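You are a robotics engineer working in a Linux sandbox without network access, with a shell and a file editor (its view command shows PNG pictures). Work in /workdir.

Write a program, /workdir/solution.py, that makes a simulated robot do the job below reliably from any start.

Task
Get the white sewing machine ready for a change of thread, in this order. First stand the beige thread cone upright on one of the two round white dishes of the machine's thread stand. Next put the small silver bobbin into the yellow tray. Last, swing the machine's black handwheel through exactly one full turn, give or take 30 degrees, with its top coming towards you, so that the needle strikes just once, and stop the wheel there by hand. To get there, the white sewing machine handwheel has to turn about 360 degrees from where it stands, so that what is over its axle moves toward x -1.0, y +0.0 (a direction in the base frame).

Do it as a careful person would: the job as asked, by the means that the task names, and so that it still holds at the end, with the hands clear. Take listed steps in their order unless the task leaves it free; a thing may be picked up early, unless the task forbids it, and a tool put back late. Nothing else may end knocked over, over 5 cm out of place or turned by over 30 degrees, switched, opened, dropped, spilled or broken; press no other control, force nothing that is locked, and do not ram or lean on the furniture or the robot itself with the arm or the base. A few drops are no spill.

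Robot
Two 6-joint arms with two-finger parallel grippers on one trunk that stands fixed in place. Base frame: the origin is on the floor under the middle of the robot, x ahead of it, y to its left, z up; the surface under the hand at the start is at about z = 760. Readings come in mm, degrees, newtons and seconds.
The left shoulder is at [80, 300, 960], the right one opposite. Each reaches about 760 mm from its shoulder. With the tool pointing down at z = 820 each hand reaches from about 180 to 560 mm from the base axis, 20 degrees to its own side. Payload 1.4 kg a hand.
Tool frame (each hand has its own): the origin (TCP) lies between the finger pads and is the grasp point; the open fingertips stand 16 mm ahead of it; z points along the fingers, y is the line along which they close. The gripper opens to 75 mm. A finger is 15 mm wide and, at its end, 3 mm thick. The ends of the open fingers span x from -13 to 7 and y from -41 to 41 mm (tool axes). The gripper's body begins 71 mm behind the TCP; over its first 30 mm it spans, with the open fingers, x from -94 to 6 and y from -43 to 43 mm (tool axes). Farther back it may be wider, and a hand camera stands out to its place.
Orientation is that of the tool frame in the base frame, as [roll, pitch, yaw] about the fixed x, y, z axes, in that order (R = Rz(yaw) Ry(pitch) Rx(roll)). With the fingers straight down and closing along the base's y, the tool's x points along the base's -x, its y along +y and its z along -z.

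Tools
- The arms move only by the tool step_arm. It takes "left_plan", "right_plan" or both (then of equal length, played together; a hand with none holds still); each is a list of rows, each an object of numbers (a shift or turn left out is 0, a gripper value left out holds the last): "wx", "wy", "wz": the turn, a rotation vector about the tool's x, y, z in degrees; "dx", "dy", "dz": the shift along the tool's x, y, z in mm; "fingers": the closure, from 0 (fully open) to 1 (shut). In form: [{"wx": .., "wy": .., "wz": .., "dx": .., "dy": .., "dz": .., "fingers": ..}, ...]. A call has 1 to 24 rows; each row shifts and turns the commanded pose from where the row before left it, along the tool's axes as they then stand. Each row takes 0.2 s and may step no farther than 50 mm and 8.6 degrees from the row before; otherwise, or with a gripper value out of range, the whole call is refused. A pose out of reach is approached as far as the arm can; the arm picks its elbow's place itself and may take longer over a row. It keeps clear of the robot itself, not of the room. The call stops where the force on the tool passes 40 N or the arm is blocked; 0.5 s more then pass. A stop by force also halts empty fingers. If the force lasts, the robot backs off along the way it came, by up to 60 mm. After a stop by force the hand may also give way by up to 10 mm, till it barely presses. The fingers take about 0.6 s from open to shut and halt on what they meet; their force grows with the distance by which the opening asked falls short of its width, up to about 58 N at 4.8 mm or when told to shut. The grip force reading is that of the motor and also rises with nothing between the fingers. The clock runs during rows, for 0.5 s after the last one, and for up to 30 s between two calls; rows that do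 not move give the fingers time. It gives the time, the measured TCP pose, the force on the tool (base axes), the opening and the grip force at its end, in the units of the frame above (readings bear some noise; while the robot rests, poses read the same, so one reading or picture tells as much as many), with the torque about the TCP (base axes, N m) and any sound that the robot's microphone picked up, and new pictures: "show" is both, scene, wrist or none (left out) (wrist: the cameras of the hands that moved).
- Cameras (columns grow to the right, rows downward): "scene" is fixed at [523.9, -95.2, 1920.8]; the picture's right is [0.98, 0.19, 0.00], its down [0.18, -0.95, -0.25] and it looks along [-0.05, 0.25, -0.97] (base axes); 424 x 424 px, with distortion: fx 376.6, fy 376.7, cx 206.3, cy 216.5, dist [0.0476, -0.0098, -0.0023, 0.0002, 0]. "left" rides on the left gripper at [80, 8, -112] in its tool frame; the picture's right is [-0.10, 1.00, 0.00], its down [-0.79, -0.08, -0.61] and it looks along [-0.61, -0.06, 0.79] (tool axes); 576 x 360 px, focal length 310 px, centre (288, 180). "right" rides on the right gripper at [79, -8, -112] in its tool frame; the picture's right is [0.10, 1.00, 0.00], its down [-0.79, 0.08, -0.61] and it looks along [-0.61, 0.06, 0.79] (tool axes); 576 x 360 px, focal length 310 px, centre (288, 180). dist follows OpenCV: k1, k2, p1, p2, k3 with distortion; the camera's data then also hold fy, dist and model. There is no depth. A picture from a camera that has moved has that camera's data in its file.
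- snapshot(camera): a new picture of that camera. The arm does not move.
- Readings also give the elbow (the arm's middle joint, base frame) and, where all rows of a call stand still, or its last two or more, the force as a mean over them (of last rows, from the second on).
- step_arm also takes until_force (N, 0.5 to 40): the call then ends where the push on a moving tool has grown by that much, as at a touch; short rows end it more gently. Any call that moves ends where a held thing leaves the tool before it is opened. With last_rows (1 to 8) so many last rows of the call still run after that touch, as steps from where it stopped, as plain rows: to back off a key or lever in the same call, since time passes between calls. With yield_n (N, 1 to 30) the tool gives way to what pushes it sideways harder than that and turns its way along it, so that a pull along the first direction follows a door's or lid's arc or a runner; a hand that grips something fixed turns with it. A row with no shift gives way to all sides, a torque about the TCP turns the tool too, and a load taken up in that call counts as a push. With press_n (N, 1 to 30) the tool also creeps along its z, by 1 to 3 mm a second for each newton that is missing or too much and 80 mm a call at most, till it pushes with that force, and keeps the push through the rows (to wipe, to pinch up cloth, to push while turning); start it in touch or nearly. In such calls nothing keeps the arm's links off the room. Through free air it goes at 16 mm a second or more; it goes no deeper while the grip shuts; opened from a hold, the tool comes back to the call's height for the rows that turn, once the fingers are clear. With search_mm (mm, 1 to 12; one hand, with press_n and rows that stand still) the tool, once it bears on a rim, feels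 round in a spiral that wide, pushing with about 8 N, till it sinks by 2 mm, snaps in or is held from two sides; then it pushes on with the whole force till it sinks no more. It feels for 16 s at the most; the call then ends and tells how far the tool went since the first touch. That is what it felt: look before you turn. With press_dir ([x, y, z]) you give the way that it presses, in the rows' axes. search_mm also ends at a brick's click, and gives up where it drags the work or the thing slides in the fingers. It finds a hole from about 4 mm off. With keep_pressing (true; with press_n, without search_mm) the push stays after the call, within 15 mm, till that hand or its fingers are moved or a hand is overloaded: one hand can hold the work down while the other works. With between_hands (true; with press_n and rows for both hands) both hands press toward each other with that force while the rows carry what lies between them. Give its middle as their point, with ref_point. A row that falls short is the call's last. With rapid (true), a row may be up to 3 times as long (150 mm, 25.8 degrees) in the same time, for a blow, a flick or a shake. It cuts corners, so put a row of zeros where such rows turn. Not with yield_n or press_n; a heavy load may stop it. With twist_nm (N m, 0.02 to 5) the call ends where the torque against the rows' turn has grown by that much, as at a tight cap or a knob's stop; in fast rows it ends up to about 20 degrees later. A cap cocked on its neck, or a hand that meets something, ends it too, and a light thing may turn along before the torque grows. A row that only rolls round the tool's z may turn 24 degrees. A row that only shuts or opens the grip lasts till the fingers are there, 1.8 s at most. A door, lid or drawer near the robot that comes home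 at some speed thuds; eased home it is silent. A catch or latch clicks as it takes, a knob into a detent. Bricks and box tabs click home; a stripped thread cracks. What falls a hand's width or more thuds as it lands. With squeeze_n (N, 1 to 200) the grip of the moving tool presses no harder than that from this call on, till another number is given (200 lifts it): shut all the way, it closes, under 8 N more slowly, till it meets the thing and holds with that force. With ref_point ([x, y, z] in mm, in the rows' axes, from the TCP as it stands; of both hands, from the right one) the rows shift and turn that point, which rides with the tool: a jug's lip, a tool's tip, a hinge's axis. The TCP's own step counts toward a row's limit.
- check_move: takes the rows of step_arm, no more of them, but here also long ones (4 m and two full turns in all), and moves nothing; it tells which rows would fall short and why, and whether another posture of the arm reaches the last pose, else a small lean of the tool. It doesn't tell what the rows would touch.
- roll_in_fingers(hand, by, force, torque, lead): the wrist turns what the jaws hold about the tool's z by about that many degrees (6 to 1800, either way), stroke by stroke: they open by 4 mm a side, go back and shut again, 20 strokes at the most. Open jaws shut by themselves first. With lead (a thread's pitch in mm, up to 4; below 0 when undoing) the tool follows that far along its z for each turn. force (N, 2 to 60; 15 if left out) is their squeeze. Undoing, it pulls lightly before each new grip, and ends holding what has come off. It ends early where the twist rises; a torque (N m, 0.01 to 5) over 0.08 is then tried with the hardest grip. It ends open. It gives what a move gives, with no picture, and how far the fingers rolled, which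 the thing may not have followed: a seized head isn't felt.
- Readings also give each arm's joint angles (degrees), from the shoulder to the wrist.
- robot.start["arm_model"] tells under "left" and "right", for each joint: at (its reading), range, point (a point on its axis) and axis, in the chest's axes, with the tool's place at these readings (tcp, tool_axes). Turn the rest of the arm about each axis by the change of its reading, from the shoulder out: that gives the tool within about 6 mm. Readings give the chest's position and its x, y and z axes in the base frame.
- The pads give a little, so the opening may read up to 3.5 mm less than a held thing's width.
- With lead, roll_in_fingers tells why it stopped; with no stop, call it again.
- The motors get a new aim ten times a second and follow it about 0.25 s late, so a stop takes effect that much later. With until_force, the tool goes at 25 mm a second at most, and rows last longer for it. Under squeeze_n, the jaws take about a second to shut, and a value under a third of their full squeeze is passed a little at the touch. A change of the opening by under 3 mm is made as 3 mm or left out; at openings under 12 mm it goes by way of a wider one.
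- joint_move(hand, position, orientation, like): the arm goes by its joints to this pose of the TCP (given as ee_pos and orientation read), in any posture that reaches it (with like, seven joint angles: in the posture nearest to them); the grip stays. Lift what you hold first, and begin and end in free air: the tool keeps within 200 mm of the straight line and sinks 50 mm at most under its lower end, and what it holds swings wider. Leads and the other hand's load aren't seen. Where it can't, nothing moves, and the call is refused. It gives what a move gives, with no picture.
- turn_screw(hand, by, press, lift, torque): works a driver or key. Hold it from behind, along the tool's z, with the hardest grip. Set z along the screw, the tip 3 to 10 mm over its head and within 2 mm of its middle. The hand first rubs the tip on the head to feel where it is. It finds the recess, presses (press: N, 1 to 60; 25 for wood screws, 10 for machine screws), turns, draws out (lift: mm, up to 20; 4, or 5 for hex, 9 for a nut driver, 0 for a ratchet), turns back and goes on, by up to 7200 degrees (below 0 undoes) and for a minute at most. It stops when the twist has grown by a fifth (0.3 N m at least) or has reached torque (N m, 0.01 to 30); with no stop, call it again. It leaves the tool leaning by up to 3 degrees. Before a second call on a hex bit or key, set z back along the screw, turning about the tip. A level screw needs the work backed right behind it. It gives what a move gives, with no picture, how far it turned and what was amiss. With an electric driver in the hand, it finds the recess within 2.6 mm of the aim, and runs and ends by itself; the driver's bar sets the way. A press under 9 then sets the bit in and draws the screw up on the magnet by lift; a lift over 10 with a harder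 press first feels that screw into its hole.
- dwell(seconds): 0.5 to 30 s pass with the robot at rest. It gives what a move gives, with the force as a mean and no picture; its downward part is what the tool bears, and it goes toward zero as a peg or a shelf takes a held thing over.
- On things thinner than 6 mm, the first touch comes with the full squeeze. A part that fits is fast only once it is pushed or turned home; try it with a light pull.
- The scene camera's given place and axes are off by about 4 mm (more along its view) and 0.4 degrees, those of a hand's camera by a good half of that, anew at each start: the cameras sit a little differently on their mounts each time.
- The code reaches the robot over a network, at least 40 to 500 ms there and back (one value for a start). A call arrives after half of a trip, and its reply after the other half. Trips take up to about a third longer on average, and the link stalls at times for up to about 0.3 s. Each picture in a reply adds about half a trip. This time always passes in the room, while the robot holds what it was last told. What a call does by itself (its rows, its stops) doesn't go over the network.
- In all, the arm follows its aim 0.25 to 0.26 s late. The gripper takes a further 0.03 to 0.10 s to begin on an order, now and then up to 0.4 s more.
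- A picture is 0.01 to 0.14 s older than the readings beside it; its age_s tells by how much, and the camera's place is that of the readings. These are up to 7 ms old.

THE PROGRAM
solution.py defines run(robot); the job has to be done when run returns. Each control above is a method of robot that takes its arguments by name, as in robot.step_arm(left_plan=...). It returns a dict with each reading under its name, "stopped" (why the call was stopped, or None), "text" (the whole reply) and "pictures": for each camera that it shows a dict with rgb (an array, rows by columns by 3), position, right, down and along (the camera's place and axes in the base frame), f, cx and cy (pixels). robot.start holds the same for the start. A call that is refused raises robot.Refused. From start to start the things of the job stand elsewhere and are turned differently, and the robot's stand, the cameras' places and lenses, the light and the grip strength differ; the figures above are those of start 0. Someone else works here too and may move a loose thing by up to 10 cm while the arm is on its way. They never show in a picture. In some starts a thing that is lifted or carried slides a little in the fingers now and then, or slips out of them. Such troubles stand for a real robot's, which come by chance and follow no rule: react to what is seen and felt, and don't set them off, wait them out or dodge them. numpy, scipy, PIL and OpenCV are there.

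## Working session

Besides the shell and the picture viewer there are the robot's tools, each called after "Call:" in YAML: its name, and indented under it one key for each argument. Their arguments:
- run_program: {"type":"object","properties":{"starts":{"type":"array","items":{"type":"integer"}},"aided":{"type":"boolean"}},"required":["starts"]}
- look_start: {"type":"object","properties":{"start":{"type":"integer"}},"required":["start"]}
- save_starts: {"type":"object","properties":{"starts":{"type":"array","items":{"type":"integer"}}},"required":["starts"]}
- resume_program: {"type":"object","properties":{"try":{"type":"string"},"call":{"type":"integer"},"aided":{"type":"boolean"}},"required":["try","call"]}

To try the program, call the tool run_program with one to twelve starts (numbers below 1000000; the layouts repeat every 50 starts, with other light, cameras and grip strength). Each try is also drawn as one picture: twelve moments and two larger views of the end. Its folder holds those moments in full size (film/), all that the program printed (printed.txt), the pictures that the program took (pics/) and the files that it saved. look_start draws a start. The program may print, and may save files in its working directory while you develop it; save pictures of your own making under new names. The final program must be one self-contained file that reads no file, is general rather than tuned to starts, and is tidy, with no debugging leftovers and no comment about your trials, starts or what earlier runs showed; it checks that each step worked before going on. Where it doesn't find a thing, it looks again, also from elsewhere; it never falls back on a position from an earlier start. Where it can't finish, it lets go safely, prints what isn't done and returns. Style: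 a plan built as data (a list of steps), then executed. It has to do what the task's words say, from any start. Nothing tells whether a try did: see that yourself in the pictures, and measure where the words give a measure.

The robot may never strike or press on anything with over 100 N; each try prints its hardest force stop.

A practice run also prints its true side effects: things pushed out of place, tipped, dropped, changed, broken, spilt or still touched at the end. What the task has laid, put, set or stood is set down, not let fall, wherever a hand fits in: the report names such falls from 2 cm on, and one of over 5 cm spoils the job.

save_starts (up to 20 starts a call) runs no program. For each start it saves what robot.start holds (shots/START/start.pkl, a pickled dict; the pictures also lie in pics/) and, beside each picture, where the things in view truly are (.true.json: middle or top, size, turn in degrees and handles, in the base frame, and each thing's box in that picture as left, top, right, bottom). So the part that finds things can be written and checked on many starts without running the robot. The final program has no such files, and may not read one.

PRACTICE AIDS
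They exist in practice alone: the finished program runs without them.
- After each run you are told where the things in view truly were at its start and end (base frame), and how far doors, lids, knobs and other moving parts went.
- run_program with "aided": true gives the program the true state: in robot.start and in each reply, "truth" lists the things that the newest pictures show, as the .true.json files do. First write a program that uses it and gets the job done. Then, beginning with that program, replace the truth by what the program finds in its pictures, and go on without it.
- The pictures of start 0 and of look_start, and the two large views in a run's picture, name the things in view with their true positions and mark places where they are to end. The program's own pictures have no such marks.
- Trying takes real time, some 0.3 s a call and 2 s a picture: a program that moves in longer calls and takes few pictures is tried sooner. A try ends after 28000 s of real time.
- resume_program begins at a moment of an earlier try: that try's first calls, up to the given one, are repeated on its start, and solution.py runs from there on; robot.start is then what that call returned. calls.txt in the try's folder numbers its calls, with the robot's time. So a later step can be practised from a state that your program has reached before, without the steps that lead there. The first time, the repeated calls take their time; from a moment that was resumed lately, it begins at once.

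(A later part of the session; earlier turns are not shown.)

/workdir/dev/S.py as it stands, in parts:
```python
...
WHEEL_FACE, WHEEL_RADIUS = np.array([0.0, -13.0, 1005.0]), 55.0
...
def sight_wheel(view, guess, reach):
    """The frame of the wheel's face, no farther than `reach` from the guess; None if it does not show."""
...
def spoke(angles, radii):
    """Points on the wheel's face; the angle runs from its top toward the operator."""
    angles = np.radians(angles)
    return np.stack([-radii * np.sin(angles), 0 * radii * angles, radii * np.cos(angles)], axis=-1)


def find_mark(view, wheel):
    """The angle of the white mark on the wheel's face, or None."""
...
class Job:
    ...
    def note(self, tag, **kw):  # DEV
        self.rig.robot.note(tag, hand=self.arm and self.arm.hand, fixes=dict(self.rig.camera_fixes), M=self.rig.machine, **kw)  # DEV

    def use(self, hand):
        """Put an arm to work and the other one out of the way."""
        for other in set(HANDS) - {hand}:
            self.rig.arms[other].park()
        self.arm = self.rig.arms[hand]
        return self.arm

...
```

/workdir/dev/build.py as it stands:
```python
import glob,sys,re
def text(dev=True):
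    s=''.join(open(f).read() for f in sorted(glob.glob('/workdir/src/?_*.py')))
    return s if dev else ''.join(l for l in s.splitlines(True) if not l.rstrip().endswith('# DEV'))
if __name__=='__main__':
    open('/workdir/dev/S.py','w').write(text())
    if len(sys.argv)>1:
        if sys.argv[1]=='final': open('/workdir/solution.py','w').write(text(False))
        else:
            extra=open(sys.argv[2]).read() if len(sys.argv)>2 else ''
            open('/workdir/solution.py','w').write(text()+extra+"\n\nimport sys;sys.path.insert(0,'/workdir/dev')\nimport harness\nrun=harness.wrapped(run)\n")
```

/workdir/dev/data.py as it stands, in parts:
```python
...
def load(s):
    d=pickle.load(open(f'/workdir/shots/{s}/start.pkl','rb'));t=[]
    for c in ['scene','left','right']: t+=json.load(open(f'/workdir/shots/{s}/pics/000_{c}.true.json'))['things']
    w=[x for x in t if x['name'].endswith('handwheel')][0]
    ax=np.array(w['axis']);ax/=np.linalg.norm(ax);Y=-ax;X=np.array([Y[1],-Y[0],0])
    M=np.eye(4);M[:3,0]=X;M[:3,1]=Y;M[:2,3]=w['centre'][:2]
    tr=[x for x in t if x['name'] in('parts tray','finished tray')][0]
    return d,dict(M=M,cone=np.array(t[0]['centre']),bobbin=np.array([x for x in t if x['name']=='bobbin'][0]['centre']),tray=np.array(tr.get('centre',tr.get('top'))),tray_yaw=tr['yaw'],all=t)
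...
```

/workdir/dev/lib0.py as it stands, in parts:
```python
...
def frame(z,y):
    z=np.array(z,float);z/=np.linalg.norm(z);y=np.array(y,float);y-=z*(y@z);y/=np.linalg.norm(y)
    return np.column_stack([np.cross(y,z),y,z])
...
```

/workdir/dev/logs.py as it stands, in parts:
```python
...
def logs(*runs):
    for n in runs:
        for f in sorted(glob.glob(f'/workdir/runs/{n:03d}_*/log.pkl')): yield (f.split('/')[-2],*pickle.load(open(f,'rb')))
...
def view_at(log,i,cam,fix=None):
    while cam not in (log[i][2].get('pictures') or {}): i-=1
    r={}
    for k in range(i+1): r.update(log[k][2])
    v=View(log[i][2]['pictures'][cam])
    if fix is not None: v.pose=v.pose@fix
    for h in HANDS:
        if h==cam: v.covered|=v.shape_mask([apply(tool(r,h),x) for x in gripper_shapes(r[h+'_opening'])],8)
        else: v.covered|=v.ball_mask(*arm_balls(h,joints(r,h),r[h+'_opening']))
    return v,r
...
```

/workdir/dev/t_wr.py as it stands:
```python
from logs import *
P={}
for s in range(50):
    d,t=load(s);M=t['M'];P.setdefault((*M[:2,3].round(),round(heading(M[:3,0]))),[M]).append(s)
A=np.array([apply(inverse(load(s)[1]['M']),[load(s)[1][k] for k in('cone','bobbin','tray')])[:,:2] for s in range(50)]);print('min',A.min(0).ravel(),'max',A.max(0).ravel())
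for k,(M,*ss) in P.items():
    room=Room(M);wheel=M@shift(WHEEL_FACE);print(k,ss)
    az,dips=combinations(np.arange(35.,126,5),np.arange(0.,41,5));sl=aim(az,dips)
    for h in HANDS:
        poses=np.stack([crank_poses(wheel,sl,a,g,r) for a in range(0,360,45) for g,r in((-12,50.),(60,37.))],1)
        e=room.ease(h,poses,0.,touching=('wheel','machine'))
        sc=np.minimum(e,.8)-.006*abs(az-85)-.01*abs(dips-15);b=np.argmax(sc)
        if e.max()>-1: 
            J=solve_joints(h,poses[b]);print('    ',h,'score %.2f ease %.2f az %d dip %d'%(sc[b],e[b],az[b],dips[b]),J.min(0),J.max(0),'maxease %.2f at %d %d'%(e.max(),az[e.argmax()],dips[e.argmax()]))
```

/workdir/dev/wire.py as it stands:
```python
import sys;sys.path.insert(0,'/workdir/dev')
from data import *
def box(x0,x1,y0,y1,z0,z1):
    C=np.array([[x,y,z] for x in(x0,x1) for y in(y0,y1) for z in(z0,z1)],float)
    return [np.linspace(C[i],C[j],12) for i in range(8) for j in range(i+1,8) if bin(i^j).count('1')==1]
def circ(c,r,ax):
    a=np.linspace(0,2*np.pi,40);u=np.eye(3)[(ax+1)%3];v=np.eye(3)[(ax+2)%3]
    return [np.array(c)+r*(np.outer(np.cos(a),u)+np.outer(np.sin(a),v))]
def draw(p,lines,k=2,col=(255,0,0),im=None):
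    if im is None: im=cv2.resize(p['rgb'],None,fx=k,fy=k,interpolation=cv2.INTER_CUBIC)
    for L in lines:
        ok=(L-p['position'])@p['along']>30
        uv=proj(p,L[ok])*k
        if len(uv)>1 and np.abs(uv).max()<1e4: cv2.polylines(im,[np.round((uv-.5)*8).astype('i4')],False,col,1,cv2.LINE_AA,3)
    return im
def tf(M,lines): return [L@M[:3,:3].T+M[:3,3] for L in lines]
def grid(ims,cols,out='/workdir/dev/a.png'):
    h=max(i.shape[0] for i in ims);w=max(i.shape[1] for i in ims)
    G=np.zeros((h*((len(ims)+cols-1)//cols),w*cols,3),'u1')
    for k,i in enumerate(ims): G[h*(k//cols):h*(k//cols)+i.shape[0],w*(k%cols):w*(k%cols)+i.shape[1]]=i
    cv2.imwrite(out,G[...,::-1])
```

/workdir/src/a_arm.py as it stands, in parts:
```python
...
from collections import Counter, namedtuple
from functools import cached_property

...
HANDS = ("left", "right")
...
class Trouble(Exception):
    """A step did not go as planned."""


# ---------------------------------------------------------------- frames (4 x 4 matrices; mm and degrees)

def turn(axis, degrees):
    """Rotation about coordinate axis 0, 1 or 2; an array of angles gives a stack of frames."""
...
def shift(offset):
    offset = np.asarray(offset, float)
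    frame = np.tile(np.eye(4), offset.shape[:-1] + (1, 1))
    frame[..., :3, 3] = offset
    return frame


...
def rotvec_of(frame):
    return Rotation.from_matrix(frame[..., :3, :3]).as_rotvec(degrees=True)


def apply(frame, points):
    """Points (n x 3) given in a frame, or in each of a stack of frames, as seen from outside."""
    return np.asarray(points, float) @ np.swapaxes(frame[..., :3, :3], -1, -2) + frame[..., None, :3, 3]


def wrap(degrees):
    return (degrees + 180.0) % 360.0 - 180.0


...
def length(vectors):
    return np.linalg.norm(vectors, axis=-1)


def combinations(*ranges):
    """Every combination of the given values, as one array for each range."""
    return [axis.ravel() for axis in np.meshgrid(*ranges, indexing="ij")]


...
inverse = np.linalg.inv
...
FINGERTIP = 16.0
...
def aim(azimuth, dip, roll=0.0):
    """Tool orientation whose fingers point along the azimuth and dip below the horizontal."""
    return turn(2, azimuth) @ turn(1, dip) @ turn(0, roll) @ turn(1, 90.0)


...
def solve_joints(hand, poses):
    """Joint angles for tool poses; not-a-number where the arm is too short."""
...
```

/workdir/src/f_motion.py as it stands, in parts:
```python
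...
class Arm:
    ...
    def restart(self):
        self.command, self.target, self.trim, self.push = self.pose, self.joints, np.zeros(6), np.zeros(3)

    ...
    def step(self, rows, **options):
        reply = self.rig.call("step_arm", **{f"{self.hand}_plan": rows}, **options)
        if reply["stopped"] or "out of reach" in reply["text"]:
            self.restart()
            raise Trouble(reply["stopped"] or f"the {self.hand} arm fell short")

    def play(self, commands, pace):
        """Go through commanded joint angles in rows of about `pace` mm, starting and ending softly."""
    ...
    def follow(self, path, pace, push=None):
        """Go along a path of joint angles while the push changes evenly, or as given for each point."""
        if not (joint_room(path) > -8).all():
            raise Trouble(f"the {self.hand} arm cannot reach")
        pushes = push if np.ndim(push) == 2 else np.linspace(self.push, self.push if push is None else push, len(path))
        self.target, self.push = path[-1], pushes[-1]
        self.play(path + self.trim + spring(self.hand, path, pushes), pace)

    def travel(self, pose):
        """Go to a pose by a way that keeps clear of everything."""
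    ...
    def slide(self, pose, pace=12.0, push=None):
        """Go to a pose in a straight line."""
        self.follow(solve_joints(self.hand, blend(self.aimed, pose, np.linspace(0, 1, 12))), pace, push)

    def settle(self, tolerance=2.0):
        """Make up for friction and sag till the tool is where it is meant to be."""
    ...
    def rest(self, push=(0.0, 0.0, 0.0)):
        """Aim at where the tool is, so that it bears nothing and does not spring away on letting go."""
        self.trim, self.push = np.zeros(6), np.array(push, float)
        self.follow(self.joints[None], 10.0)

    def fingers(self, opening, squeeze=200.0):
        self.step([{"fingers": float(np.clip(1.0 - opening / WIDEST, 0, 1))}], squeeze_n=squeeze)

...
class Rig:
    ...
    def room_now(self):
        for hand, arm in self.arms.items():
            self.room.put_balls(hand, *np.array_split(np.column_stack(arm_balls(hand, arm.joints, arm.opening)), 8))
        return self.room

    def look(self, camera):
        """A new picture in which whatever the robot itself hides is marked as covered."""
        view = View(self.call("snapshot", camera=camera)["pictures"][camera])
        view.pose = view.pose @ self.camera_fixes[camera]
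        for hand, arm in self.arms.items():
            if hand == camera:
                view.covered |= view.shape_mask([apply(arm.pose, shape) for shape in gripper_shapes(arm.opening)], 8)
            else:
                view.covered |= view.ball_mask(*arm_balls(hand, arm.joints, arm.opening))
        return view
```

View /workdir/dev/a.png

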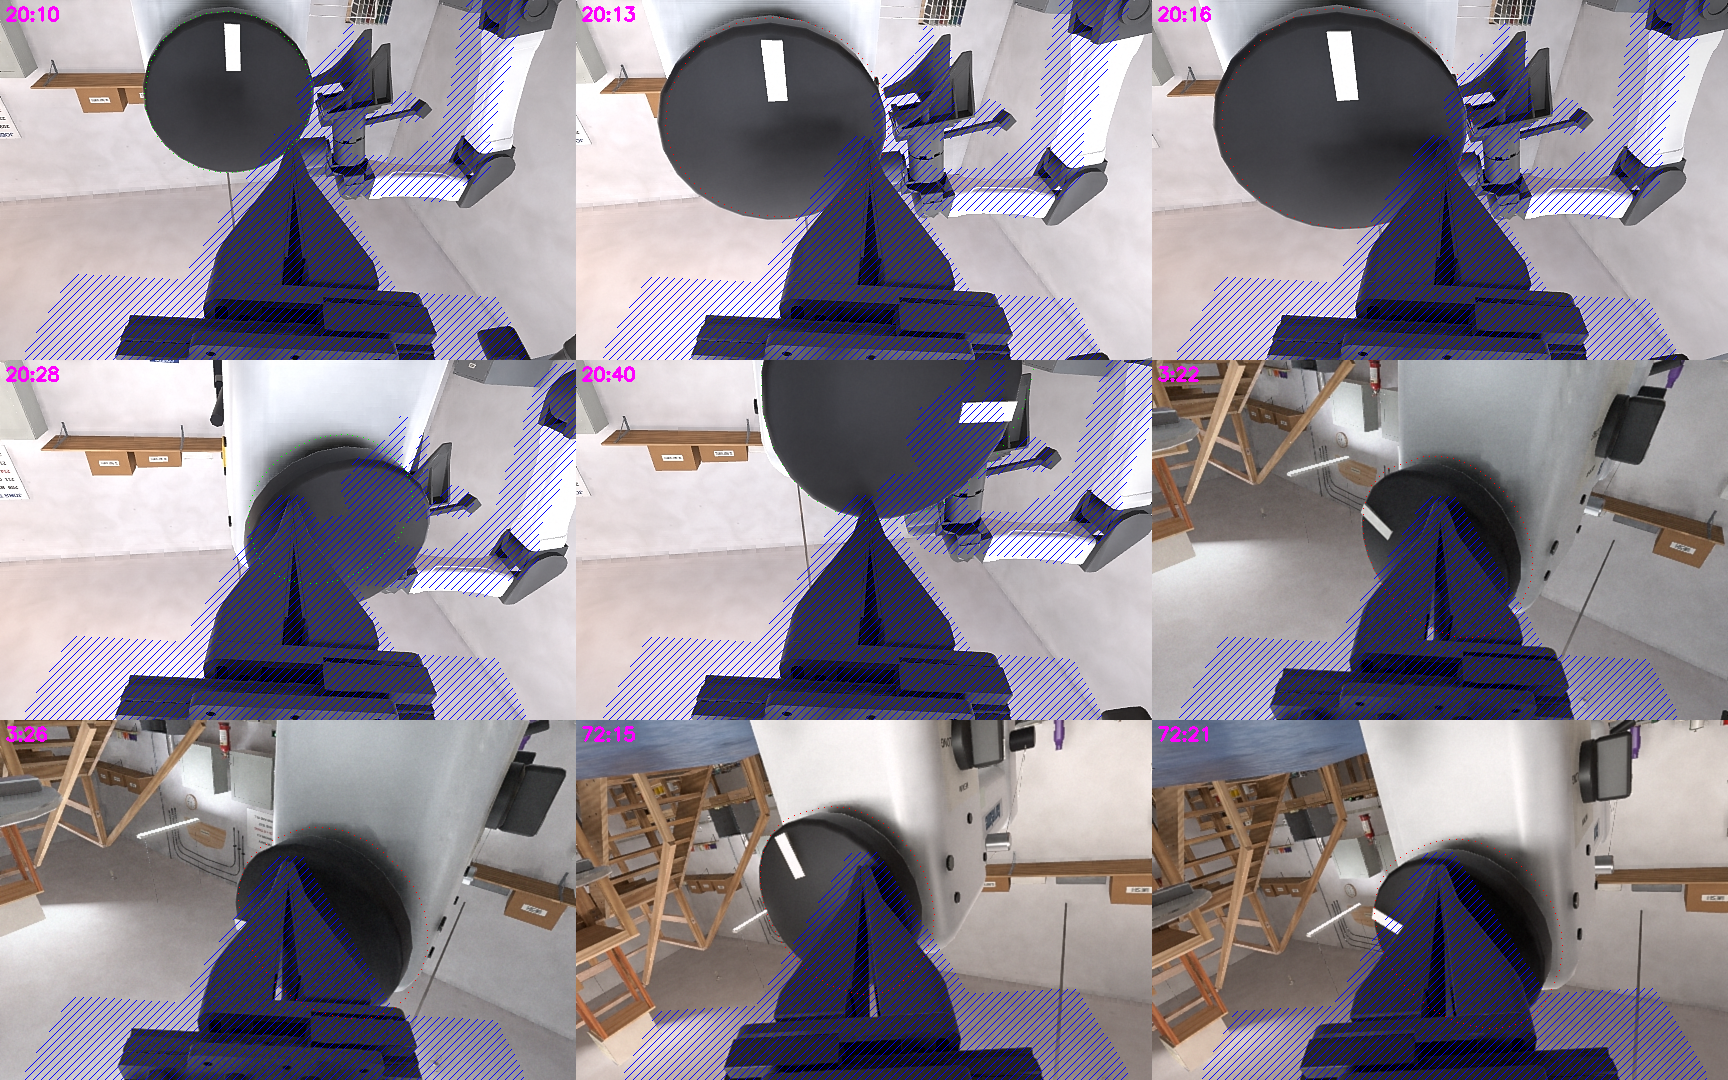

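```bash
cd /workdir; cat > src/j_wheel.py <<'EOF'


# ---------------------------------------------------------------- the handwheel
# The shut fingertips press on the wheel's face, a quarter turn from its white mark, and take it round like a crank.

FULL_TURN, CLOSE_ENOUGH = 360.0, 18.0
CRANK_RADIUS, CRANK_LEAD, CRANK_PRESS = 38.0, -90.0, 9.0
NAIL = np.array([-6.0, 3.0, FINGERTIP])  # the point of the fingertips that meets the wheel


def crank_poses(wheel, slant, angles, gap, radius=CRANK_RADIUS):
    return wheel @ shift(spoke(np.asarray(angles, float), radius) - (0, gap, 0)) @ slant @ shift(-NAIL)


def nail_place(arm, wheel):
    """The angle, gap and radius at which the fingertips are before the wheel's face."""
    x, y, z = apply(inverse(wheel) @ arm.pose, [NAIL])[0]
    return np.degrees(np.arctan2(-x, z)), -y, np.hypot(x, z)


def choose_crank(job, wheel):
    """The hand, and its orientation in the wheel's frame, that go round most easily with reach to spare."""
    azimuths, dips = combinations(np.arange(45.0, 116.0, 5.0), np.arange(0.0, 31.0, 5.0))
    slants = aim(azimuths, dips)
    poses = np.stack([crank_poses(wheel, slants, angle, gap, radius) for angle in range(0, 360, 45)
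                      for gap, radius in ((-12.0, CRANK_RADIUS + 14), (60.0, CRANK_RADIUS))], axis=1)
    options = []
    for hand in HANDS:
        ease = job.rig.room_now().ease(hand, poses, 0.0, touching=("wheel", "machine"))
        scores = np.minimum(ease, 0.7) - 0.01 * np.abs(azimuths - 90) - 0.012 * np.abs(dips - 9)
        options.append((scores.max(), hand, np.argmax(scores)))
    score, hand, best = max(options)
    job.note("crank", score=score, which=hand, az=azimuths[best], dip=dips[best])  # DEV
    if score < -0.6:
        raise Trouble("neither arm reaches the wheel")
    return hand, slants[best]


def read_wheel(job, wheel, reach, leeway=180.0):
    """Look at the wheel and add up how far its mark has come. Gives the wheel's frame and whether the mark showed.

    A mark counts if, within the leeway, it has come no farther than the fingertips have.
    """
    view = job.rig.look(job.arm.hand)
    seen = sight_wheel(view, wheel, reach)
    mark = None if seen is None else find_mark(view, seen)
    odds = 0.0 if mark is None or job.mark is None else wrap(mark - job.mark - job.unseen / 2)
    marked = mark is not None and abs(odds) <= abs(job.unseen) / 2 + leeway
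    if marked:
        job.mark, job.turned, job.unseen = mark, job.turned + job.unseen / 2 + odds, 0.0
    nail = apply(inverse(wheel) @ job.arm.pose, [NAIL])[0]  # DEV
    job.note("wheel", wheel=wheel, seen=seen, mark=mark, turned=job.turned, unseen=job.unseen, true=[x["now"] for x in job.rig.readings.get("truth", []) if "handwheel" in x["name"]], nail=[np.hypot(nail[0], nail[2]), np.degrees(np.arctan2(-nail[0], nail[2])) % 360, nail[1]])  # DEV
    return wheel if seen is None else seen, marked


def turn_left(job):
    return FULL_TURN - job.turned - job.unseen


def face_wheel(job, wheel, slant):
    """Hold the hand before the wheel where its camera sees the mark, and give the wheel's frame."""
    for angle, gap in ((90.0, 70.0), (180.0, 70.0), (270.0, 70.0), (90.0, 40.0), (0.0, 90.0)):
        job.arm.travel(crank_poses(wheel, slant, angle, gap))
        job.arm.settle(4.0)
        wheel, marked = read_wheel(job, wheel, 36.0)
        if marked:
            return wheel
    raise Trouble("the wheel's mark does not show")


def stroke_wheel(job, wheel, slant, stroke, press, drive):
    """Take the wheel on from where the fingertips are; tells by how many degrees they followed."""
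    arm = job.arm
    angle, gap, radius = nail_place(arm, wheel)
    if gap < -22 or not 12 < radius < WHEEL_RADIUS + 8:
        raise Trouble("the fingertips have slid from their place on the wheel")
    angles = angle + np.linspace(0, stroke, 6)
    pushes = ((0, press, 0) + spoke(angles + 90, np.sign(stroke) * drive)) @ wheel[:3, :3].T
    job.note("stroke", drive=drive, press=press, stroke=stroke)  # DEV
    try:
        with suppress(Blocked):
            arm.follow(solve_joints(arm.hand, crank_poses(wheel, slant, angles, gap, radius)), 6.0, pushes)
    finally:
        followed = wrap(nail_place(arm, wheel)[0] - angle)
        job.unseen += followed
    job.note("twist", moved=followed, twist=length(rotvec_of(inverse(arm.pose) @ arm.command)), off=length((arm.pose - arm.command)[:3, 3]))  # DEV
    return followed


def crank(job, wheel, slant):
    """Take the wheel round to the end of its turn, hold it still there and lift off.

    The drive grows where the fingertips fall short of a stroke, the press where the mark falls short of them.
    """
    arm, seat, way = job.arm, job.mark + CRANK_LEAD, np.sign(turn_left(job))
    press, drive = CRANK_PRESS, 2.3
    arm.slide(crank_poses(wheel, slant, seat, 20.0), 20.0)
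    arm.settle()
    wheel = read_wheel(job, wheel, 12.0, 30.0)[0]
    arm.slide(crank_poses(wheel, slant, seat, -4.0))
    arm.rest(press * wheel[:3, 1])
    for _ in range(50):
        expected = turn_left(job)
        read_wheel(job, wheel @ shift([0, -nail_place(arm, wheel)[1], 0]), 9.0, 45.0)
        if way * turn_left(job) < 5:
            break
        press = np.clip(press + 0.08 * way * (turn_left(job) - expected), max(CRANK_PRESS, 1.6 * drive), 16.0)
        stroke = way * np.clip(0.4 * way * turn_left(job), 7.0, 25.0)
        drive = np.clip(drive + 0.04 * way * (stroke - stroke_wheel(job, wheel, slant, stroke, press, drive)), 0.0, 9.0)
    arm.rest(press * wheel[:3, 1])
    arm.slide(arm.aimed, push=np.zeros(3))
    arm.slide(shift(-30 * wheel[:3, 1]) @ arm.aimed)


def turn_wheel(job):
    wheel = job.rig.machine @ shift(WHEEL_FACE)
    hand, slant = choose_crank(job, wheel)
    job.use(hand).fingers(0.0, 15.0)
    wheel = face_wheel(job, wheel, slant)
    if not wheel_has_turned(job):
        crank(job, wheel, slant)
        face_wheel(job, wheel, slant)


def wheel_has_turned(job):
    return job.unseen == 0 and abs(turn_left(job)) < CLOSE_ENOUGH
EOF
python - <<'EOF'
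p='src/a_arm.py';s=open(p).read()
s=s.replace("from functools import","from contextlib import suppress\nfrom functools import")
s=s.replace('''    """A step did not go as planned."""
''','''    """A step did not go as planned."""


class Blocked(Trouble):
    """An arm trailed its command so far that the move was ended."""
''')
open(p,'w').write(s)
p='src/f_motion.py';s=open(p).read()
s=s.replace('''        if reply["stopped"] or "out of reach" in reply["text"]:
            self.restart()
            raise Trouble(reply["stopped"] or f"the {self.hand} arm fell short")
''','''        if reply["stopped"] or "out of reach" in reply["text"]:
            self.restart()
            why = reply["stopped"] or f"the {self.hand} arm fell short"
            raise Blocked(why) if "blocked" in why else Trouble(why)
''')
s=s.replace('''            else:
                view.covered |= view.ball_mask''','''            elif camera == "scene":
                view.covered |= view.ball_mask''')
open(p,'w').write(s)
p='dev/logs.py';s=open(p).read()
s=s.replace("else: v.covered|=v.ball_mask","elif cam=='scene': v.covered|=v.ball_mask")
open(p,'w').write(s)
EOF
python dev/build.py; cd dev; python logs.py 21 stock bobbin table laying tray down search TROUBLE 2>&1 | cut -c1-200 | awk '/^== /{p=($2~/start(3|8|49|31|20)$/)} p' | grep -v handwheel | head -130
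```

```text
== 021_start20
1 -1s bobbin leads scores=[0.63 0.47 0.44 0.42 0.42] best=[488.7 380.5 798.0]
1 -1s stock cone=None tray=[281.1 173.4 779.3] bobbin=[488.7 380.5 798.0]
6 -1s bobbin leads scores=[0.65 0.46 0.45 0.44 0.43] best=[489.0 379.8 798.0]
6 -1s stock cone=None tray=[280.8 173.1 779.3] bobbin=[489.0 379.8 798.0]
6 -1s search thing=cone score=0.70 which=right az=40.0 dip=75.0
9 -1s stock cone=None
9 -1s search thing=cone score=0.65 which=right az=30.0 dip=75.0
12 -1s stock cone=[599.4 -86.4 780.0]
43 53s down miss=[5.7 0.43 15.9] opening=42.8
49 -1s bobbin leads scores=[0.65 0.47 0.43 0.42 0.42] best=[488.5 380.3 798.0]
49 -1s stock cone=[718.8 -159.7 966.0] tray=[280.9 173.3 779.3] bobbin=[488.5 380.3 798.0]
49 -1s bobbin grip best=-0.22 choice=['left', np.float64(-40.0), 100.0]
49 -1s TROUBLE name=pick up the bobbin what=the left arm has no clear way
52 -1s bobbin leads scores=[0.39 0.47 0.42 0.42 0.42] best=[260.0 7.7 780.0]
52 -1s stock cone=[718.8 -159.7 966.0] tray=[280.9 173.3 779.3] bobbin=[260.0 7.7 780.0]
53 -1s bobbin leads scores=[0.39 0.49 0.43 0.42 0.42] best=[259.5 7.7 780.0]
53 -1s stock cone=[718.8 -159.7 966.0] tray=[280.9 173.3 779.3] bobbin=[259.5 7.7 780.0]
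53 -1s bobbin grip best=0.66 choice=['left', np.float64(-60.0), 80.0]
56 -1s bobbin seen guess=[259.5 7.7 780.0] seen=[264.0 10.7 780.0] scores=[0.78]
59 -1s bobbin seen guess=[264.0 10.7 780.0] seen=[263.8 13.9 784.0] scores=[0.80]
67 -1s bobbin seen guess=[263.8 13.9 784.0] seen=[265.0 11.3 782.2] scores=[0.78]
67 -1s table miss=[0.54 -2.2 2.3]
68 88s bobbin gripped opening=24.9
69 89s laying ease=0.46 offset=0.00 az=-60.0 dip=79.9
71 -1s tray seen tray=[280.9 173.3 779.3] seen=[279.7 180.8 781.2] opening=24.9
81 100s down miss=[0.45 1.51 -1.23] opening=24.9
87 -1s bobbin seen guess=[279.7 180.8 784.2] seen=[279.2 179.8 784.2] scores=[0.84]
89 -1s bobbin leads scores=[0.39 0.48 0.43 0.42 0.42] best=[278.2 172.6 780.0]
89 -1s stock cone=[718.8 -159.7 966.0] tray=[275.3 170.6 778.7] bobbin=[278.2 172.6 780.0]
167 -1s bobbin leads scores=[0.40 0.48 0.42 0.42 0.41] best=[278.2 172.6 780.0]
167 -1s stock cone=[718.8 -159.7 966.0] tray=[275.3 170.7 778.7] bobbin=[278.2 172.6 780.0]
206 -1s bobbin leads scores=[0.39 0.48 0.44 0.42 0.42] best=[278.2 172.6 780.0]
206 -1s stock cone=[718.8 -159.7 966.0] tray=[275.2 170.6 778.7] bobbin=[278.2 172.6 780.0]
== 021_start3
1 -1s bobbin leads scores=[0.51 0.37 0.34 0.29 0.28] best=[371.1 158.3 780.0]
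1 -1s stock cone=[555.5 19.5 780.0] tray=[321.0 268.7 780.3] bobbin=[371.1 158.3 780.0]
4 -1s bobbin leads scores=[0.60 0.39 0.29 0.29 0.28] best=[371.2 160.3 780.0]
4 -1s stock cone=[555.2 19.1 780.0] tray=[320.0 267.8 779.8] bobbin=[371.2 160.3 780.0]
37 51s down miss=[2.3 -0.81 -1.68] opening=42.0
43 -1s bobbin leads scores=[0.56 0.38 0.36 0.28 0.27] best=[371.2 160.3 780.0]
43 -1s stock cone=[772.4 169.2 966.0] tray=[320.0 267.8 779.8] bobbin=[371.2 160.3 780.0]
43 -1s bobbin grip best=0.66 choice=['left', np.float64(-60.0), 80.0]
47 -1s bobbin seen guess=[371.2 160.3 780.0] seen=[368.1 171.9 782.2] scores=[0.79]
50 -1s bobbin seen guess=[368.1 171.9 782.2] seen=[356.9 178.6 769.4] scores=[0.27]
50 -1s TROUBLE name=pick up the bobbin what=the bobbin is not where it seemed to be
53 -1s bobbin leads scores=[0.38 0.38 0.37 0.37 0.32] best=[302.7 94.2 780.0]
53 -1s stock cone=[772.3 169.1 966.0] tray=None bobbin=[302.7 94.2 780.0]
55 -1s bobbin leads scores=[0.57 0.38 0.37 0.28 0.28] best=[297.7 99.7 780.0]
55 -1s stock cone=[772.3 169.0 966.0] tray=[320.0 267.8 779.9] bobbin=[297.7 99.7 780.0]
55 -1s bobbin grip best=0.69 choice=['left', np.float64(-30.0), 80.0]
59 -1s bobbin seen guess=[297.7 99.7 780.0] seen=[308.0 103.2 765.0] scores=[0.75]
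61 -1s bobbin seen guess=[308.0 103.2 765.0] seen=[302.8 106.6 780.7] scores=[0.80]
73 -1s bobbin seen guess=[302.8 106.6 780.7] seen=[297.2 108.5 786.3] scores=[0.81]
73 -1s table miss=[-8.9 5.1 8.1]
83 -1s bobbin seen guess=[297.2 108.5 786.3] seen=[308.0 101.5 774.0] scores=[0.76]
83 -1s table miss=[13.4 -8.7 -4.0]
94 -1s bobbin seen guess=[308.0 101.5 774.0] seen=[302.7 105.7 781.6] scores=[0.81]
94 -1s table miss=[-6.8 4.5 3.4]
96 124s bobbin gripped opening=24.3
97 126s laying ease=0.63 offset=0.00 az=-20.0 dip=80.7
99 -1s tray seen tray=[320.0 267.8 779.9] seen=[317.8 269.8 776.9] opening=24.3
107 136s down miss=[1.37 0.37 7.3] opening=24.3
113 -1s bobbin seen guess=[317.8 269.8 779.9] seen=[310.9 272.8 786.4] scores=[0.84]
115 -1s bobbin leads scores=[0.80 0.38 0.36 0.28 0.27] best=[312.6 272.2 780.0]
115 -1s stock cone=[772.5 169.4 966.0] tray=[320.1 267.7 779.9] bobbin=[312.6 272.2 780.0]
139 -1s bobbin leads scores=[0.82 0.46 0.38 0.35 0.30] best=[312.6 272.2 780.0]
139 -1s stock cone=[772.3 169.1 966.0] tray=[319.9 267.2 779.9] bobbin=[312.6 272.2 780.0]
142 -1s bobbin leads scores=[0.80 0.37 0.35 0.28 0.27] best=[312.6 272.2 780.0]
142 -1s stock cone=[772.3 169.0 966.0] tray=[320.0 267.7 779.9] bobbin=[312.6 272.2 780.0]
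165 -1s bobbin leads scores=[0.82 0.44 0.38 0.36 0.36] best=[312.6 272.2 780.0]
165 -1s stock cone=[772.4 169.3 966.0] tray=[319.9 267.2 779.9] bobbin=[312.6 272.2 780.0]
168 -1s bobbin leads scores=[0.80 0.38 0.36 0.31 0.28] best=[312.6 272.2 780.0]
168 -1s stock cone=[772.5 169.4 966.0] tray=[320.1 267.7 779.8] bobbin=[312.6 272.2 780.0]
214 -1s bobbin leads scores=[0.81 0.38 0.29 0.29 0.28] best=[312.1 272.2 780.0]
214 -1s stock cone=[772.5 169.4 966.0] tray=[320.0 267.8 779.8] bobbin=[312.1 272.2 780.0]
217 -1s bobbin leads scores=[0.80 0.39 0.36 0.29 0.28] best=[312.6 271.7 780.0]
217 -1s stock cone=[772.3 169.1 966.0] tray=[320.0 267.7 779.8] bobbin=[312.6 271.7 780.0]
242 -1s bobbin leads scores=[0.81 0.37 0.30 0.29 0.28] best=[312.1 272.2 780.0]
242 -1s stock cone=[772.4 169.3 966.0] tray=[320.0 267.8 779.8] bobbin=[312.1 272.2 780.0]
245 -1s bobbin leads scores=[0.81 0.37 0.36 0.28 0.28] best=[312.1 272.2 780.0]
245 -1s stock cone=[772.5 169.5 966.0] tray=[320.1 267.7 779.9] bobbin=[312.1 272.2 780.0]
289 -1s bobbin leads scores=[0.82 0.36 0.29 0.29 0.28] best=[312.1 272.2 780.0]
289 -1s stock cone=[772.4 169.2 966.0] tray=[320.0 267.9 779.8] bobbin=[312.1 272.2 780.0]
292 -1s bobbin leads scores=[0.80 0.38 0.36 0.29 0.28] best=[312.6 272.2 780.0]
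292 -1s stock cone=[772.3 169.1 966.0] tray=[320.1 267.7 779.8] bobbin=[312.6 272.2 780.0]
315 -1s bobbin leads scores=[0.82 0.37 0.31 0.30 0.28] best=[312.1 272.2 780.0]
315 -1s stock cone=[772.5 169.3 966.0] tray=[320.1 267.9 779.8] bobbin=[312.1 272.2 780.0]
318 -1s bobbin leads scores=[0.80 0.38 0.38 0.28 0.27] best=[312.6 272.2 780.0]
318 -1s stock cone=[772.4 169.3 966.0] tray=[320.0 267.8 779.8] bobbin=[312.6 272.2 780.0]
== 021_start31
1 -1s bobbin leads scores=[0.81 0.32 0.30 0.30 0.30] best=[456.5 -112.2 780.0]
1 -1s stock cone=[564.5 -249.3 780.0] tray=[576.7 113.2 780.0] bobbin=[456.5 -112.2 780.0]
4 -1s bobbin leads scores=[0.80 0.29 0.29 0.29 0.28] best=[456.5 -106.8 780.0]
4 -1s stock cone=[563.2 -244.4 780.0] tray=[577.0 118.8 780.2] bobbin=[456.5 -106.8 780.0]
34 62s down miss=[6.9 -1.19 0.97] opening=44.3
40 -1s bobbin leads scores=[0.80 0.30 0.29 0.29 0.28] best=[456.0 -106.8 780.0]
40 -1s stock cone=[687.4 -403.2 966.0] tray=[577.0 118.8 780.2] bobbin=[456.0 -106.8 780.0]
40 -1s bobbin grip best=0.65 choice=['left', np.float64(-50.0), 70.0]
44 -1s bobbin seen guess=[456.0 -106.8 780.0] seen=[454.0 -114.0 792.7] scores=[0.78]
47 -1s bobbin seen guess=[454.0 -114.0 792.7] seen=[453.6 -114.9 790.9] scores=[0.79]
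55 -1s bobbin seen guess=[453.6 -114.9 790.9] seen=[458.0 -119.2 784.9] scores=[0.64]
55 -1s table miss=[5.9 -4.9 -0.98]
56 99s TROUBLE name=pick up the bobbin what=the left arm cannot reach
59 -1s bobbin leads scores=[0.31 0.30 0.29 0.29 0.28] best=[611.1 20.1 780.0]
59 -1s stock cone=[687.4 -403.2 966.0] tray=[577.0 118.9 780.2] bobbin=None
61 -1s bobbin leads scores=[0.80 0.30 0.30 0.29 0.28] best=[456.5 -106.8 780.0]
61 -1s stock cone=[687.4 -403.2 966.0] tray=[577.0 118.8 780.2] bobbin=[456.5 -106.8 780.0]
61 -1s bobbin grip best=0.65 choice=['left', np.float64(-50.0), 70.0]
64 -1s bobbin seen guess=[456.5 -106.8 780.0] seen=[455.1 -115.3 790.9] scores=[0.77]
67 -1s bobbin seen guess=[455.1 -115.3 790.9] seen=[453.1 -114.3 790.9] scores=[0.79]
76 -1s bobbin seen guess=[453.1 -114.3 790.9] seen=[458.6 -119.1 784.9] scores=[0.60]
76 -1s table miss=[5.7 -6.0 -0.18]
77 135s TROUBLE name=pick up the bobbin what=the left arm cannot reach
80 -1s bobbin leads scores=[0.31 0.29 0.29 0.29 0.29] best=[611.1 20.1 780.0]
80 -1s stock cone=[687.4 -403.2 966.0] tray=[577.0 118.9 780.2] bobbin=None
82 -1s bobbin leads scores=[0.80 0.29 0.29 0.28 0.28] best=[456.5 -106.8 780.0]
82 -1s stock cone=[687.4 -403.2 966.0] tray=[577.0 118.8 780.2] bobbin=[456.5 -106.8 780.0]
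82 -1s bobbin grip best=0.65 choice=['left', np.float64(-50.0), 70.0]
86 -1s bobbin seen guess=[456.5 -106.8 780.0] seen=[454.0 -113.9 792.6] scores=[0.77]
88 -1s bobbin seen guess=[454.0 -113.9 792.6] seen=[453.6 -114.3 790.9] scores=[0.78]
96 -1s bobbin seen guess=[453.6 -114.3 790.9] seen=[454.1 -112.3 790.9] scores=[0.58]
96 -1s table miss=[1.06 0.76 6.0]
97 172s bobbin gripped opening=24.1
97 172s TROUBLE name=pick up the bobbin what=the left arm cannot reach
101 -1s stock tray=[577.0 118.9 780.2]
103 -1s stock tray=[577.0 118.8 780.2]
103 -1s laying ease=0.68 offset=0.00 az=-40.0 dip=69.8
105 -1s tray seen tray=[577.0 118.8 780.2] seen=[586.2 104.4 783.7] opening=23.8
115 204s down miss=[3.5 -0.62 0.32] opening=23.8
```

```bash
cd /workdir/dev; python t_wr.py | head -1;  python logs.py 21 stock bobbin table laying tray down search TROUBLE 2>&1 | cut -c1-200 | awk '/^== /{p=($2~/start(8|49)$/)} p' | grep -v handwheel | head -120
```

```text
min [ -55. -275. -247. -244. -227.  -97.] max [ 114.   -38.   -58.7  -50.  -147.   163. ]
== 021_start49
1 -1s bobbin leads scores=[0.78 0.44 0.36 0.35 0.32] best=[428.4 -388.0 780.0]
1 -1s stock cone=[520.9 -537.9 780.0] tray=[566.4 -342.1 779.6] bobbin=[428.4 -388.0 780.0]
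4 -1s bobbin leads scores=[0.76 0.39 0.38 0.34 0.32] best=[428.3 -388.4 780.0]
4 -1s stock cone=[520.5 -538.5 780.0] tray=[566.1 -342.5 779.8] bobbin=[428.3 -388.4 780.0]
33 47s down miss=[0.65 -2.7 2.3] opening=44.3
39 -1s bobbin leads scores=[0.76 0.40 0.36 0.35 0.32] best=[428.3 -388.9 780.0]
39 -1s stock cone=[310.1 -762.3 966.1] tray=[566.2 -342.5 779.8] bobbin=[428.3 -388.9 780.0]
39 -1s bobbin grip best=0.70 choice=['right', np.float64(-10.0), 80.0]
42 -1s bobbin seen guess=[428.3 -388.9 780.0] seen=[412.9 -394.1 777.8] scores=[0.40]
42 -1s TROUBLE name=pick up the bobbin what=the bobbin is not where it seemed to be
45 -1s bobbin leads scores=[0.35 0.32 0.31 0.31 0.30] best=[275.0 -345.4 780.0]
45 -1s stock cone=[310.2 -762.2 966.1] tray=[566.1 -342.5 779.9] bobbin=None
47 -1s bobbin leads scores=[0.50 0.37 0.36 0.36 0.33] best=[427.8 -388.4 780.0]
47 -1s stock cone=[310.2 -762.2 966.1] tray=[566.1 -342.5 779.8] bobbin=[427.8 -388.4 780.0]
47 -1s bobbin grip best=0.70 choice=['right', np.float64(-10.0), 80.0]
50 -1s bobbin seen guess=[427.8 -388.4 780.0] seen=[413.6 -394.9 775.6] scores=[0.39]
50 -1s TROUBLE name=pick up the bobbin what=the bobbin is not where it seemed to be
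53 -1s bobbin leads scores=[0.36 0.33 0.33 0.32 0.31] best=[275.0 -345.4 780.0]
53 -1s stock cone=[310.2 -762.3 966.1] tray=[566.1 -342.5 780.0] bobbin=None
55 -1s bobbin leads scores=[0.26 0.40 0.39 0.35 0.33] best=[363.3 -392.2 780.0]
55 -1s stock cone=[310.1 -762.3 966.1] tray=[566.1 -342.5 779.8] bobbin=None
55 -1s search thing=bobbin score=0.70 which=right az=-50.0 dip=75.0
58 -1s bobbin leads scores=[0.10 0.43 0.42 0.41 0.36] best=[677.8 -804.8 780.0]
58 -1s stock bobbin=[677.8 -804.8 780.0]
58 -1s bobbin grip best=-1.00 choice=[]
58 -1s TROUBLE name=pick up the bobbin what=neither arm reaches both the bobbin and the tray
61 -1s bobbin leads scores=[0.27 0.39 0.37 0.35 0.32] best=[365.8 -389.7 780.0]
61 -1s stock cone=[310.2 -762.2 966.1] tray=[566.1 -342.5 779.8] bobbin=None
63 -1s bobbin leads scores=[0.26 0.41 0.36 0.34 0.32] best=[363.3 -392.2 780.0]
63 -1s stock cone=[310.2 -762.2 966.1] tray=[566.1 -342.5 779.8] bobbin=None
63 -1s search thing=bobbin score=0.70 which=right az=-50.0 dip=75.0
66 -1s bobbin leads scores=[0.11 0.43 0.39 0.14 0.37] best=[361.2 -411.7 780.0]
66 -1s stock bobbin=None
66 -1s search thing=bobbin score=0.70 which=right az=-10.0 dip=75.0
69 -1s bobbin leads scores=[0.08 0.42 0.37 0.36 0.35] best=[536.4 -641.3 780.0]
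69 -1s stock bobbin=None
69 -1s search thing=bobbin score=0.63 which=right az=-50.0 dip=60.0
72 -1s bobbin leads scores=[0.48 0.45 0.41 0.39 0.36] best=[909.4 -511.2 798.0]
72 -1s stock bobbin=[909.4 -511.2 798.0]
72 -1s bobbin grip best=-1.00 choice=[]
72 -1s TROUBLE name=pick up the bobbin what=neither arm reaches both the bobbin and the tray
75 -1s bobbin leads scores=[0.24 0.39 0.39 0.34 0.33] best=[487.5 -337.6 780.0]
75 -1s stock cone=[310.2 -762.2 966.1] tray=[566.0 -342.5 779.9] bobbin=None
77 -1s bobbin leads scores=[0.26 0.38 0.36 0.33 0.31] best=[362.8 -392.2 780.0]
77 -1s stock cone=[310.3 -762.2 966.1] tray=[566.1 -342.5 779.8] bobbin=None
77 -1s search thing=bobbin score=0.70 which=right az=-50.0 dip=75.0
80 -1s bobbin leads scores=[0.09 0.48 0.15 0.38 0.36] best=[632.8 -807.2 780.0]
80 -1s stock bobbin=None
80 -1s search thing=bobbin score=0.70 which=right az=-10.0 dip=75.0
83 -1s bobbin leads scores=[0.09 0.40 0.37 0.37 0.35] best=[530.4 -641.3 780.0]
83 -1s stock bobbin=None
83 -1s search thing=bobbin score=0.63 which=right az=-50.0 dip=60.0
86 -1s bobbin leads scores=[0.26 0.43 0.38 0.37 0.36] best=[839.9 -500.9 798.0]
86 -1s stock bobbin=None
86 -1s search thing=bobbin score=-5.5 which=right az=-150.0 dip=90.0
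86 -1s search thing=bobbin score=0.59 which=right az=-30.0 dip=60.0
89 -1s bobbin leads scores=[0.41 0.37 0.34 0.33 0.32] best=[539.9 -644.3 780.0]
89 -1s stock bobbin=None
89 -1s TROUBLE name=pick up the bobbin what=the bobbin shows nowhere
92 -1s bobbin leads scores=[0.21 0.39 0.35 0.35 0.31] best=[361.8 -392.2 780.0]
92 -1s stock cone=[308.6 -765.8 965.9] tray=[566.2 -342.5 779.8] bobbin=None
94 -1s bobbin leads scores=[0.25 0.37 0.36 0.35 0.33] best=[362.8 -390.7 780.0]
94 -1s stock cone=[310.2 -762.2 966.1] tray=[566.1 -342.5 779.8] bobbin=None
94 -1s search thing=bobbin score=0.70 which=right az=-50.0 dip=75.0
97 -1s bobbin leads scores=[0.09 0.43 0.16 0.38 0.35] best=[632.8 -806.2 780.0]
97 -1s stock bobbin=None
97 -1s search thing=bobbin score=0.70 which=right az=-10.0 dip=75.0
100 -1s bobbin leads scores=[0.09 0.39 0.38 0.36 0.35] best=[533.2 -558.3 780.0]
100 -1s stock bobbin=None
100 -1s search thing=bobbin score=0.63 which=right az=-50.0 dip=60.0
103 -1s bobbin leads scores=[0.26 0.49 0.14 0.38 0.38] best=[839.9 -500.4 798.0]
103 -1s stock bobbin=None
103 -1s search thing=bobbin score=-5.5 which=right az=-150.0 dip=90.0
103 -1s search thing=bobbin score=0.59 which=right az=-30.0 dip=60.0
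106 -1s bobbin leads scores=[0.40 0.37 0.33 0.33 0.32] best=[540.9 -645.3 780.0]
106 -1s stock bobbin=None
106 -1s TROUBLE name=pick up the bobbin what=the bobbin shows nowhere
109 -1s bobbin leads scores=[0.20 0.38 0.36 0.34 0.33] best=[363.8 -392.2 780.0]
109 -1s stock cone=[308.8 -764.9 966.0] tray=[566.2 -342.5 779.7] bobbin=None
111 -1s bobbin leads scores=[0.27 0.37 0.37 0.34 0.34] best=[362.8 -392.2 780.0]
111 -1s stock cone=[310.3 -762.2 966.1] tray=[566.1 -342.5 779.8] bobbin=None
111 -1s search thing=bobbin score=0.70 which=right az=-50.0 dip=75.0
114 -1s bobbin leads scores=[0.10 0.44 0.14 0.37 0.36] best=[632.8 -807.7 780.0]
114 -1s stock bobbin=None
114 -1s search thing=bobbin score=0.70 which=right az=-10.0 dip=75.0
117 -1s bobbin leads scores=[0.08 0.40 0.37 0.36 0.36] best=[537.4 -640.8 780.0]
117 -1s stock bobbin=None
117 -1s search thing=bobbin score=0.63 which=right az=-50.0 dip=60.0
120 -1s bobbin leads scores=[0.25 0.44 0.39 0.36 0.35] best=[837.9 -500.4 798.0]
120 -1s stock bobbin=None
120 -1s search thing=bobbin score=-5.5 which=right az=-150.0 dip=90.0
120 -1s search thing=bobbin score=0.59 which=right az=-30.0 dip=60.0
123 -1s bobbin leads scores=[0.38 0.36 0.35 0.35 0.30] best=[539.4 -645.3 780.0]
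123 -1s stock bobbin=None
123 -1s TROUBLE name=pick up the bobbin what=the bobbin shows nowhere
126 -1s bobbin leads scores=[0.20 0.42 0.36 0.35 0.34] best=[362.3 -391.2 780.0]
126 -1s stock cone=[308.7 -765.8 965.9] tray=[566.1 -342.5 779.7] bobbin=None
128 -1s bobbin leads scores=[0.26 0.41 0.36 0.34 0.33] best=[362.8 -392.2 780.0]
128 -1s stock cone=[310.2 -762.3 966.1] tray=[566.2 -342.5 779.8] bobbin=None
128 -1s search thing=bobbin score=0.70 which=right az=-50.0 dip=75.0
131 -1s bobbin leads scores=[0.06 0.45 0.43 0.16 0.39] best=[634.3 -804.2 780.0]
131 -1s stock bobbin=None
131 -1s search thing=bobbin score=0.70 which=right az=-10.0 dip=75.0
134 -1s bobbin leads scores=[0.07 0.40 0.39 0.36 0.36] best=[537.9 -642.3 780.0]
134 -1s stock bobbin=None
134 -1s search thing=bobbin score=0.63 which=right az=-50.0 dip=60.0
137 -1s bobbin leads scores=[0.53 0.25 0.40 0.13 0.37] best=[839.9 -500.9 798.0]
137 -1s stock bobbin=[839.9 -500.9 798.0]
137 -1s bobbin grip best=-1.00 choice=[]
137 -1s TROUBLE name=pick up the bobbin what=neither arm reaches both the bobbin and the tray
140 -1s bobbin leads scores=[0.24 0.42 0.37 0.34 0.33] best=[362.3 -392.2 780.0]
140 -1s stock cone=[310.2 -762.3 966.1] tray=[566.0 -342.5 780.0] bobbin=None
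142 -1s bobbin leads scores=[0.26 0.42 0.37 0.32 0.31] best=[362.8 -392.2 780.0]
142 -1s stock cone=[310.3 -762.2 966.1] tray=[566.1 -342.5 779.8] bobbin=None
142 -1s search thing=bobbin score=0.70 which=right az=-50.0 dip=75.0
145 -1s bobbin leads scores=[0.11 0.43 0.17 0.36 0.35] best=[631.8 -806.2 780.0]
145 -1s stock bobbin=None
145 -1s search thing=bobbin score=0.70 which=right az=-10.0 dip=75.0
148 -1s bobbin leads scores=[0.06 0.40 0.37 0.36 0.35] best=[537.4 -641.3 780.0]
```

```bash
cd /workdir/dev; python logs.py 21 stock bobbin table laying tray down search TROUBLE 2>&1 | cut -c1-170 | awk '/^== /{p=($2~/start(8)$/)} p' | grep -v -e handwheel -e leads | head -42; cat > t_pic.py <<'EOF'
from logs import *
run=int(sys.argv[1]);ims=[]
for a in sys.argv[2:]:
    s,ii=a.split(':')
    name,log,notes=[x for x in [(f.split('/')[-2],*pickle.load(open(f,'rb'))) for f in glob.glob(f'/workdir/runs/{run:03d}_start{s}/log.pkl')]][0]
    for i in map(int,ii.split(',')):
        while not log[i][2].get('pictures'): i-=1
        for cam,p in log[i][2]['pictures'].items():
            im=p['rgb'].copy();cv2.putText(im,f'{s}:{i}',(5,20),0,.6,(255,0,255),2);ims.append(im)
grid(ims,3 if len(ims)>4 else 2)
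EOF
python t_pic.py 21 49:42,58,69 8:44,65,67
```

```text
== 021_start8
1 -1s stock cone=[640.9 -83.3 780.0] tray=[631.5 168.5 779.8] bobbin=[547.3 -101.7 780.0]
4 -1s stock cone=[640.8 -83.3 780.0] tray=[631.6 168.7 780.0] bobbin=[547.4 -101.8 780.0]
31 46s down miss=[4.7 0.92 3.7] opening=42.0
37 -1s stock cone=[692.0 -395.7 966.0] tray=[631.5 168.7 780.0] bobbin=[547.4 -101.8 780.0]
37 -1s bobbin grip best=0.52 choice=['left', np.float64(-40.0), 50.0]
41 -1s bobbin seen guess=[547.4 -101.8 780.0] seen=[544.1 -97.0 770.1] scores=[0.57]
44 -1s bobbin seen guess=[544.1 -97.0 770.1] seen=[549.8 -101.6 769.1] scores=[0.69]
52 -1s bobbin seen guess=[549.8 -101.6 769.1] seen=[561.1 -113.4 767.3] scores=[0.74]
52 -1s table miss=[6.8 -7.3 -9.2]
61 -1s bobbin seen guess=[561.1 -113.4 767.3] seen=[559.0 -111.2 768.2] scores=[0.74]
61 -1s table miss=[-0.60 -1.08 -7.8]
72 -1s bobbin seen guess=[559.0 -111.2 768.2] seen=[555.8 -109.7 769.2] scores=[0.71]
72 -1s table miss=[-3.0 2.3 -12.1]
74 93s bobbin gripped opening=0.00
74 93s TROUBLE name=pick up the bobbin what=the bobbin is not where it seemed to be
77 -1s stock cone=[692.0 -395.8 966.0] tray=[631.6 168.7 780.0] bobbin=[666.9 74.5 798.0]
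79 -1s stock cone=[691.9 -395.8 966.0] tray=[631.4 168.7 780.0] bobbin=[537.3 -95.3 780.0]
79 -1s bobbin grip best=0.51 choice=['left', np.float64(-40.0), 50.0]
83 -1s bobbin seen guess=[537.3 -95.3 780.0] seen=[534.4 -90.6 770.1] scores=[0.57]
86 -1s bobbin seen guess=[534.4 -90.6 770.1] seen=[536.1 -91.5 772.1] scores=[0.72]
95 -1s bobbin seen guess=[536.1 -91.5 772.1] seen=[537.4 -93.3 773.0] scores=[0.70]
95 -1s table miss=[-1.70 2.8 -3.4]
96 124s bobbin gripped opening=24.4
97 125s laying ease=0.45 offset=0.00 az=-60.0 dip=48.9
100 -1s tray seen tray=[631.4 168.7 780.0] seen=[626.9 170.1 768.7] opening=24.1
103 -1s TROUBLE name=lay the bobbin in the tray what=the tray is not where it seemed to be
107 -1s stock tray=[628.5 172.0 780.3]
109 -1s stock tray=[628.3 172.0 780.4]
109 -1s laying ease=0.45 offset=0.00 az=-60.0 dip=48.9
112 -1s tray seen tray=[628.3 172.0 780.4] seen=[623.3 171.2 768.5] opening=24.1
117 -1s TROUBLE name=lay the bobbin in the tray what=the tray is not where it seemed to be
121 -1s stock tray=[628.6 172.0 780.1]
123 -1s stock tray=[628.4 171.9 780.3]
123 -1s laying ease=0.45 offset=0.00 az=-60.0 dip=48.9
126 -1s tray seen tray=[628.4 171.9 780.3] seen=[626.0 161.7 764.9] opening=24.1
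128 -1s TROUBLE name=lay the bobbin in the tray what=the tray is not where it seemed to be
132 -1s stock tray=[628.6 171.9 780.2]
134 -1s stock tray=[628.5 172.1 780.2]
134 -1s laying ease=0.45 offset=0.00 az=-60.0 dip=48.9
138 -1s tray seen tray=[628.5 172.1 780.2] seen=[625.2 164.3 765.7] opening=24.1
140 -1s TROUBLE name=lay the bobbin in the tray what=the tray is not where it seemed to be
```

```bash
cd /workdir/dev; python t_pic.py 21 49:42,58,69 8:44,52,72,100,103,117
```

```text
(no output)
```

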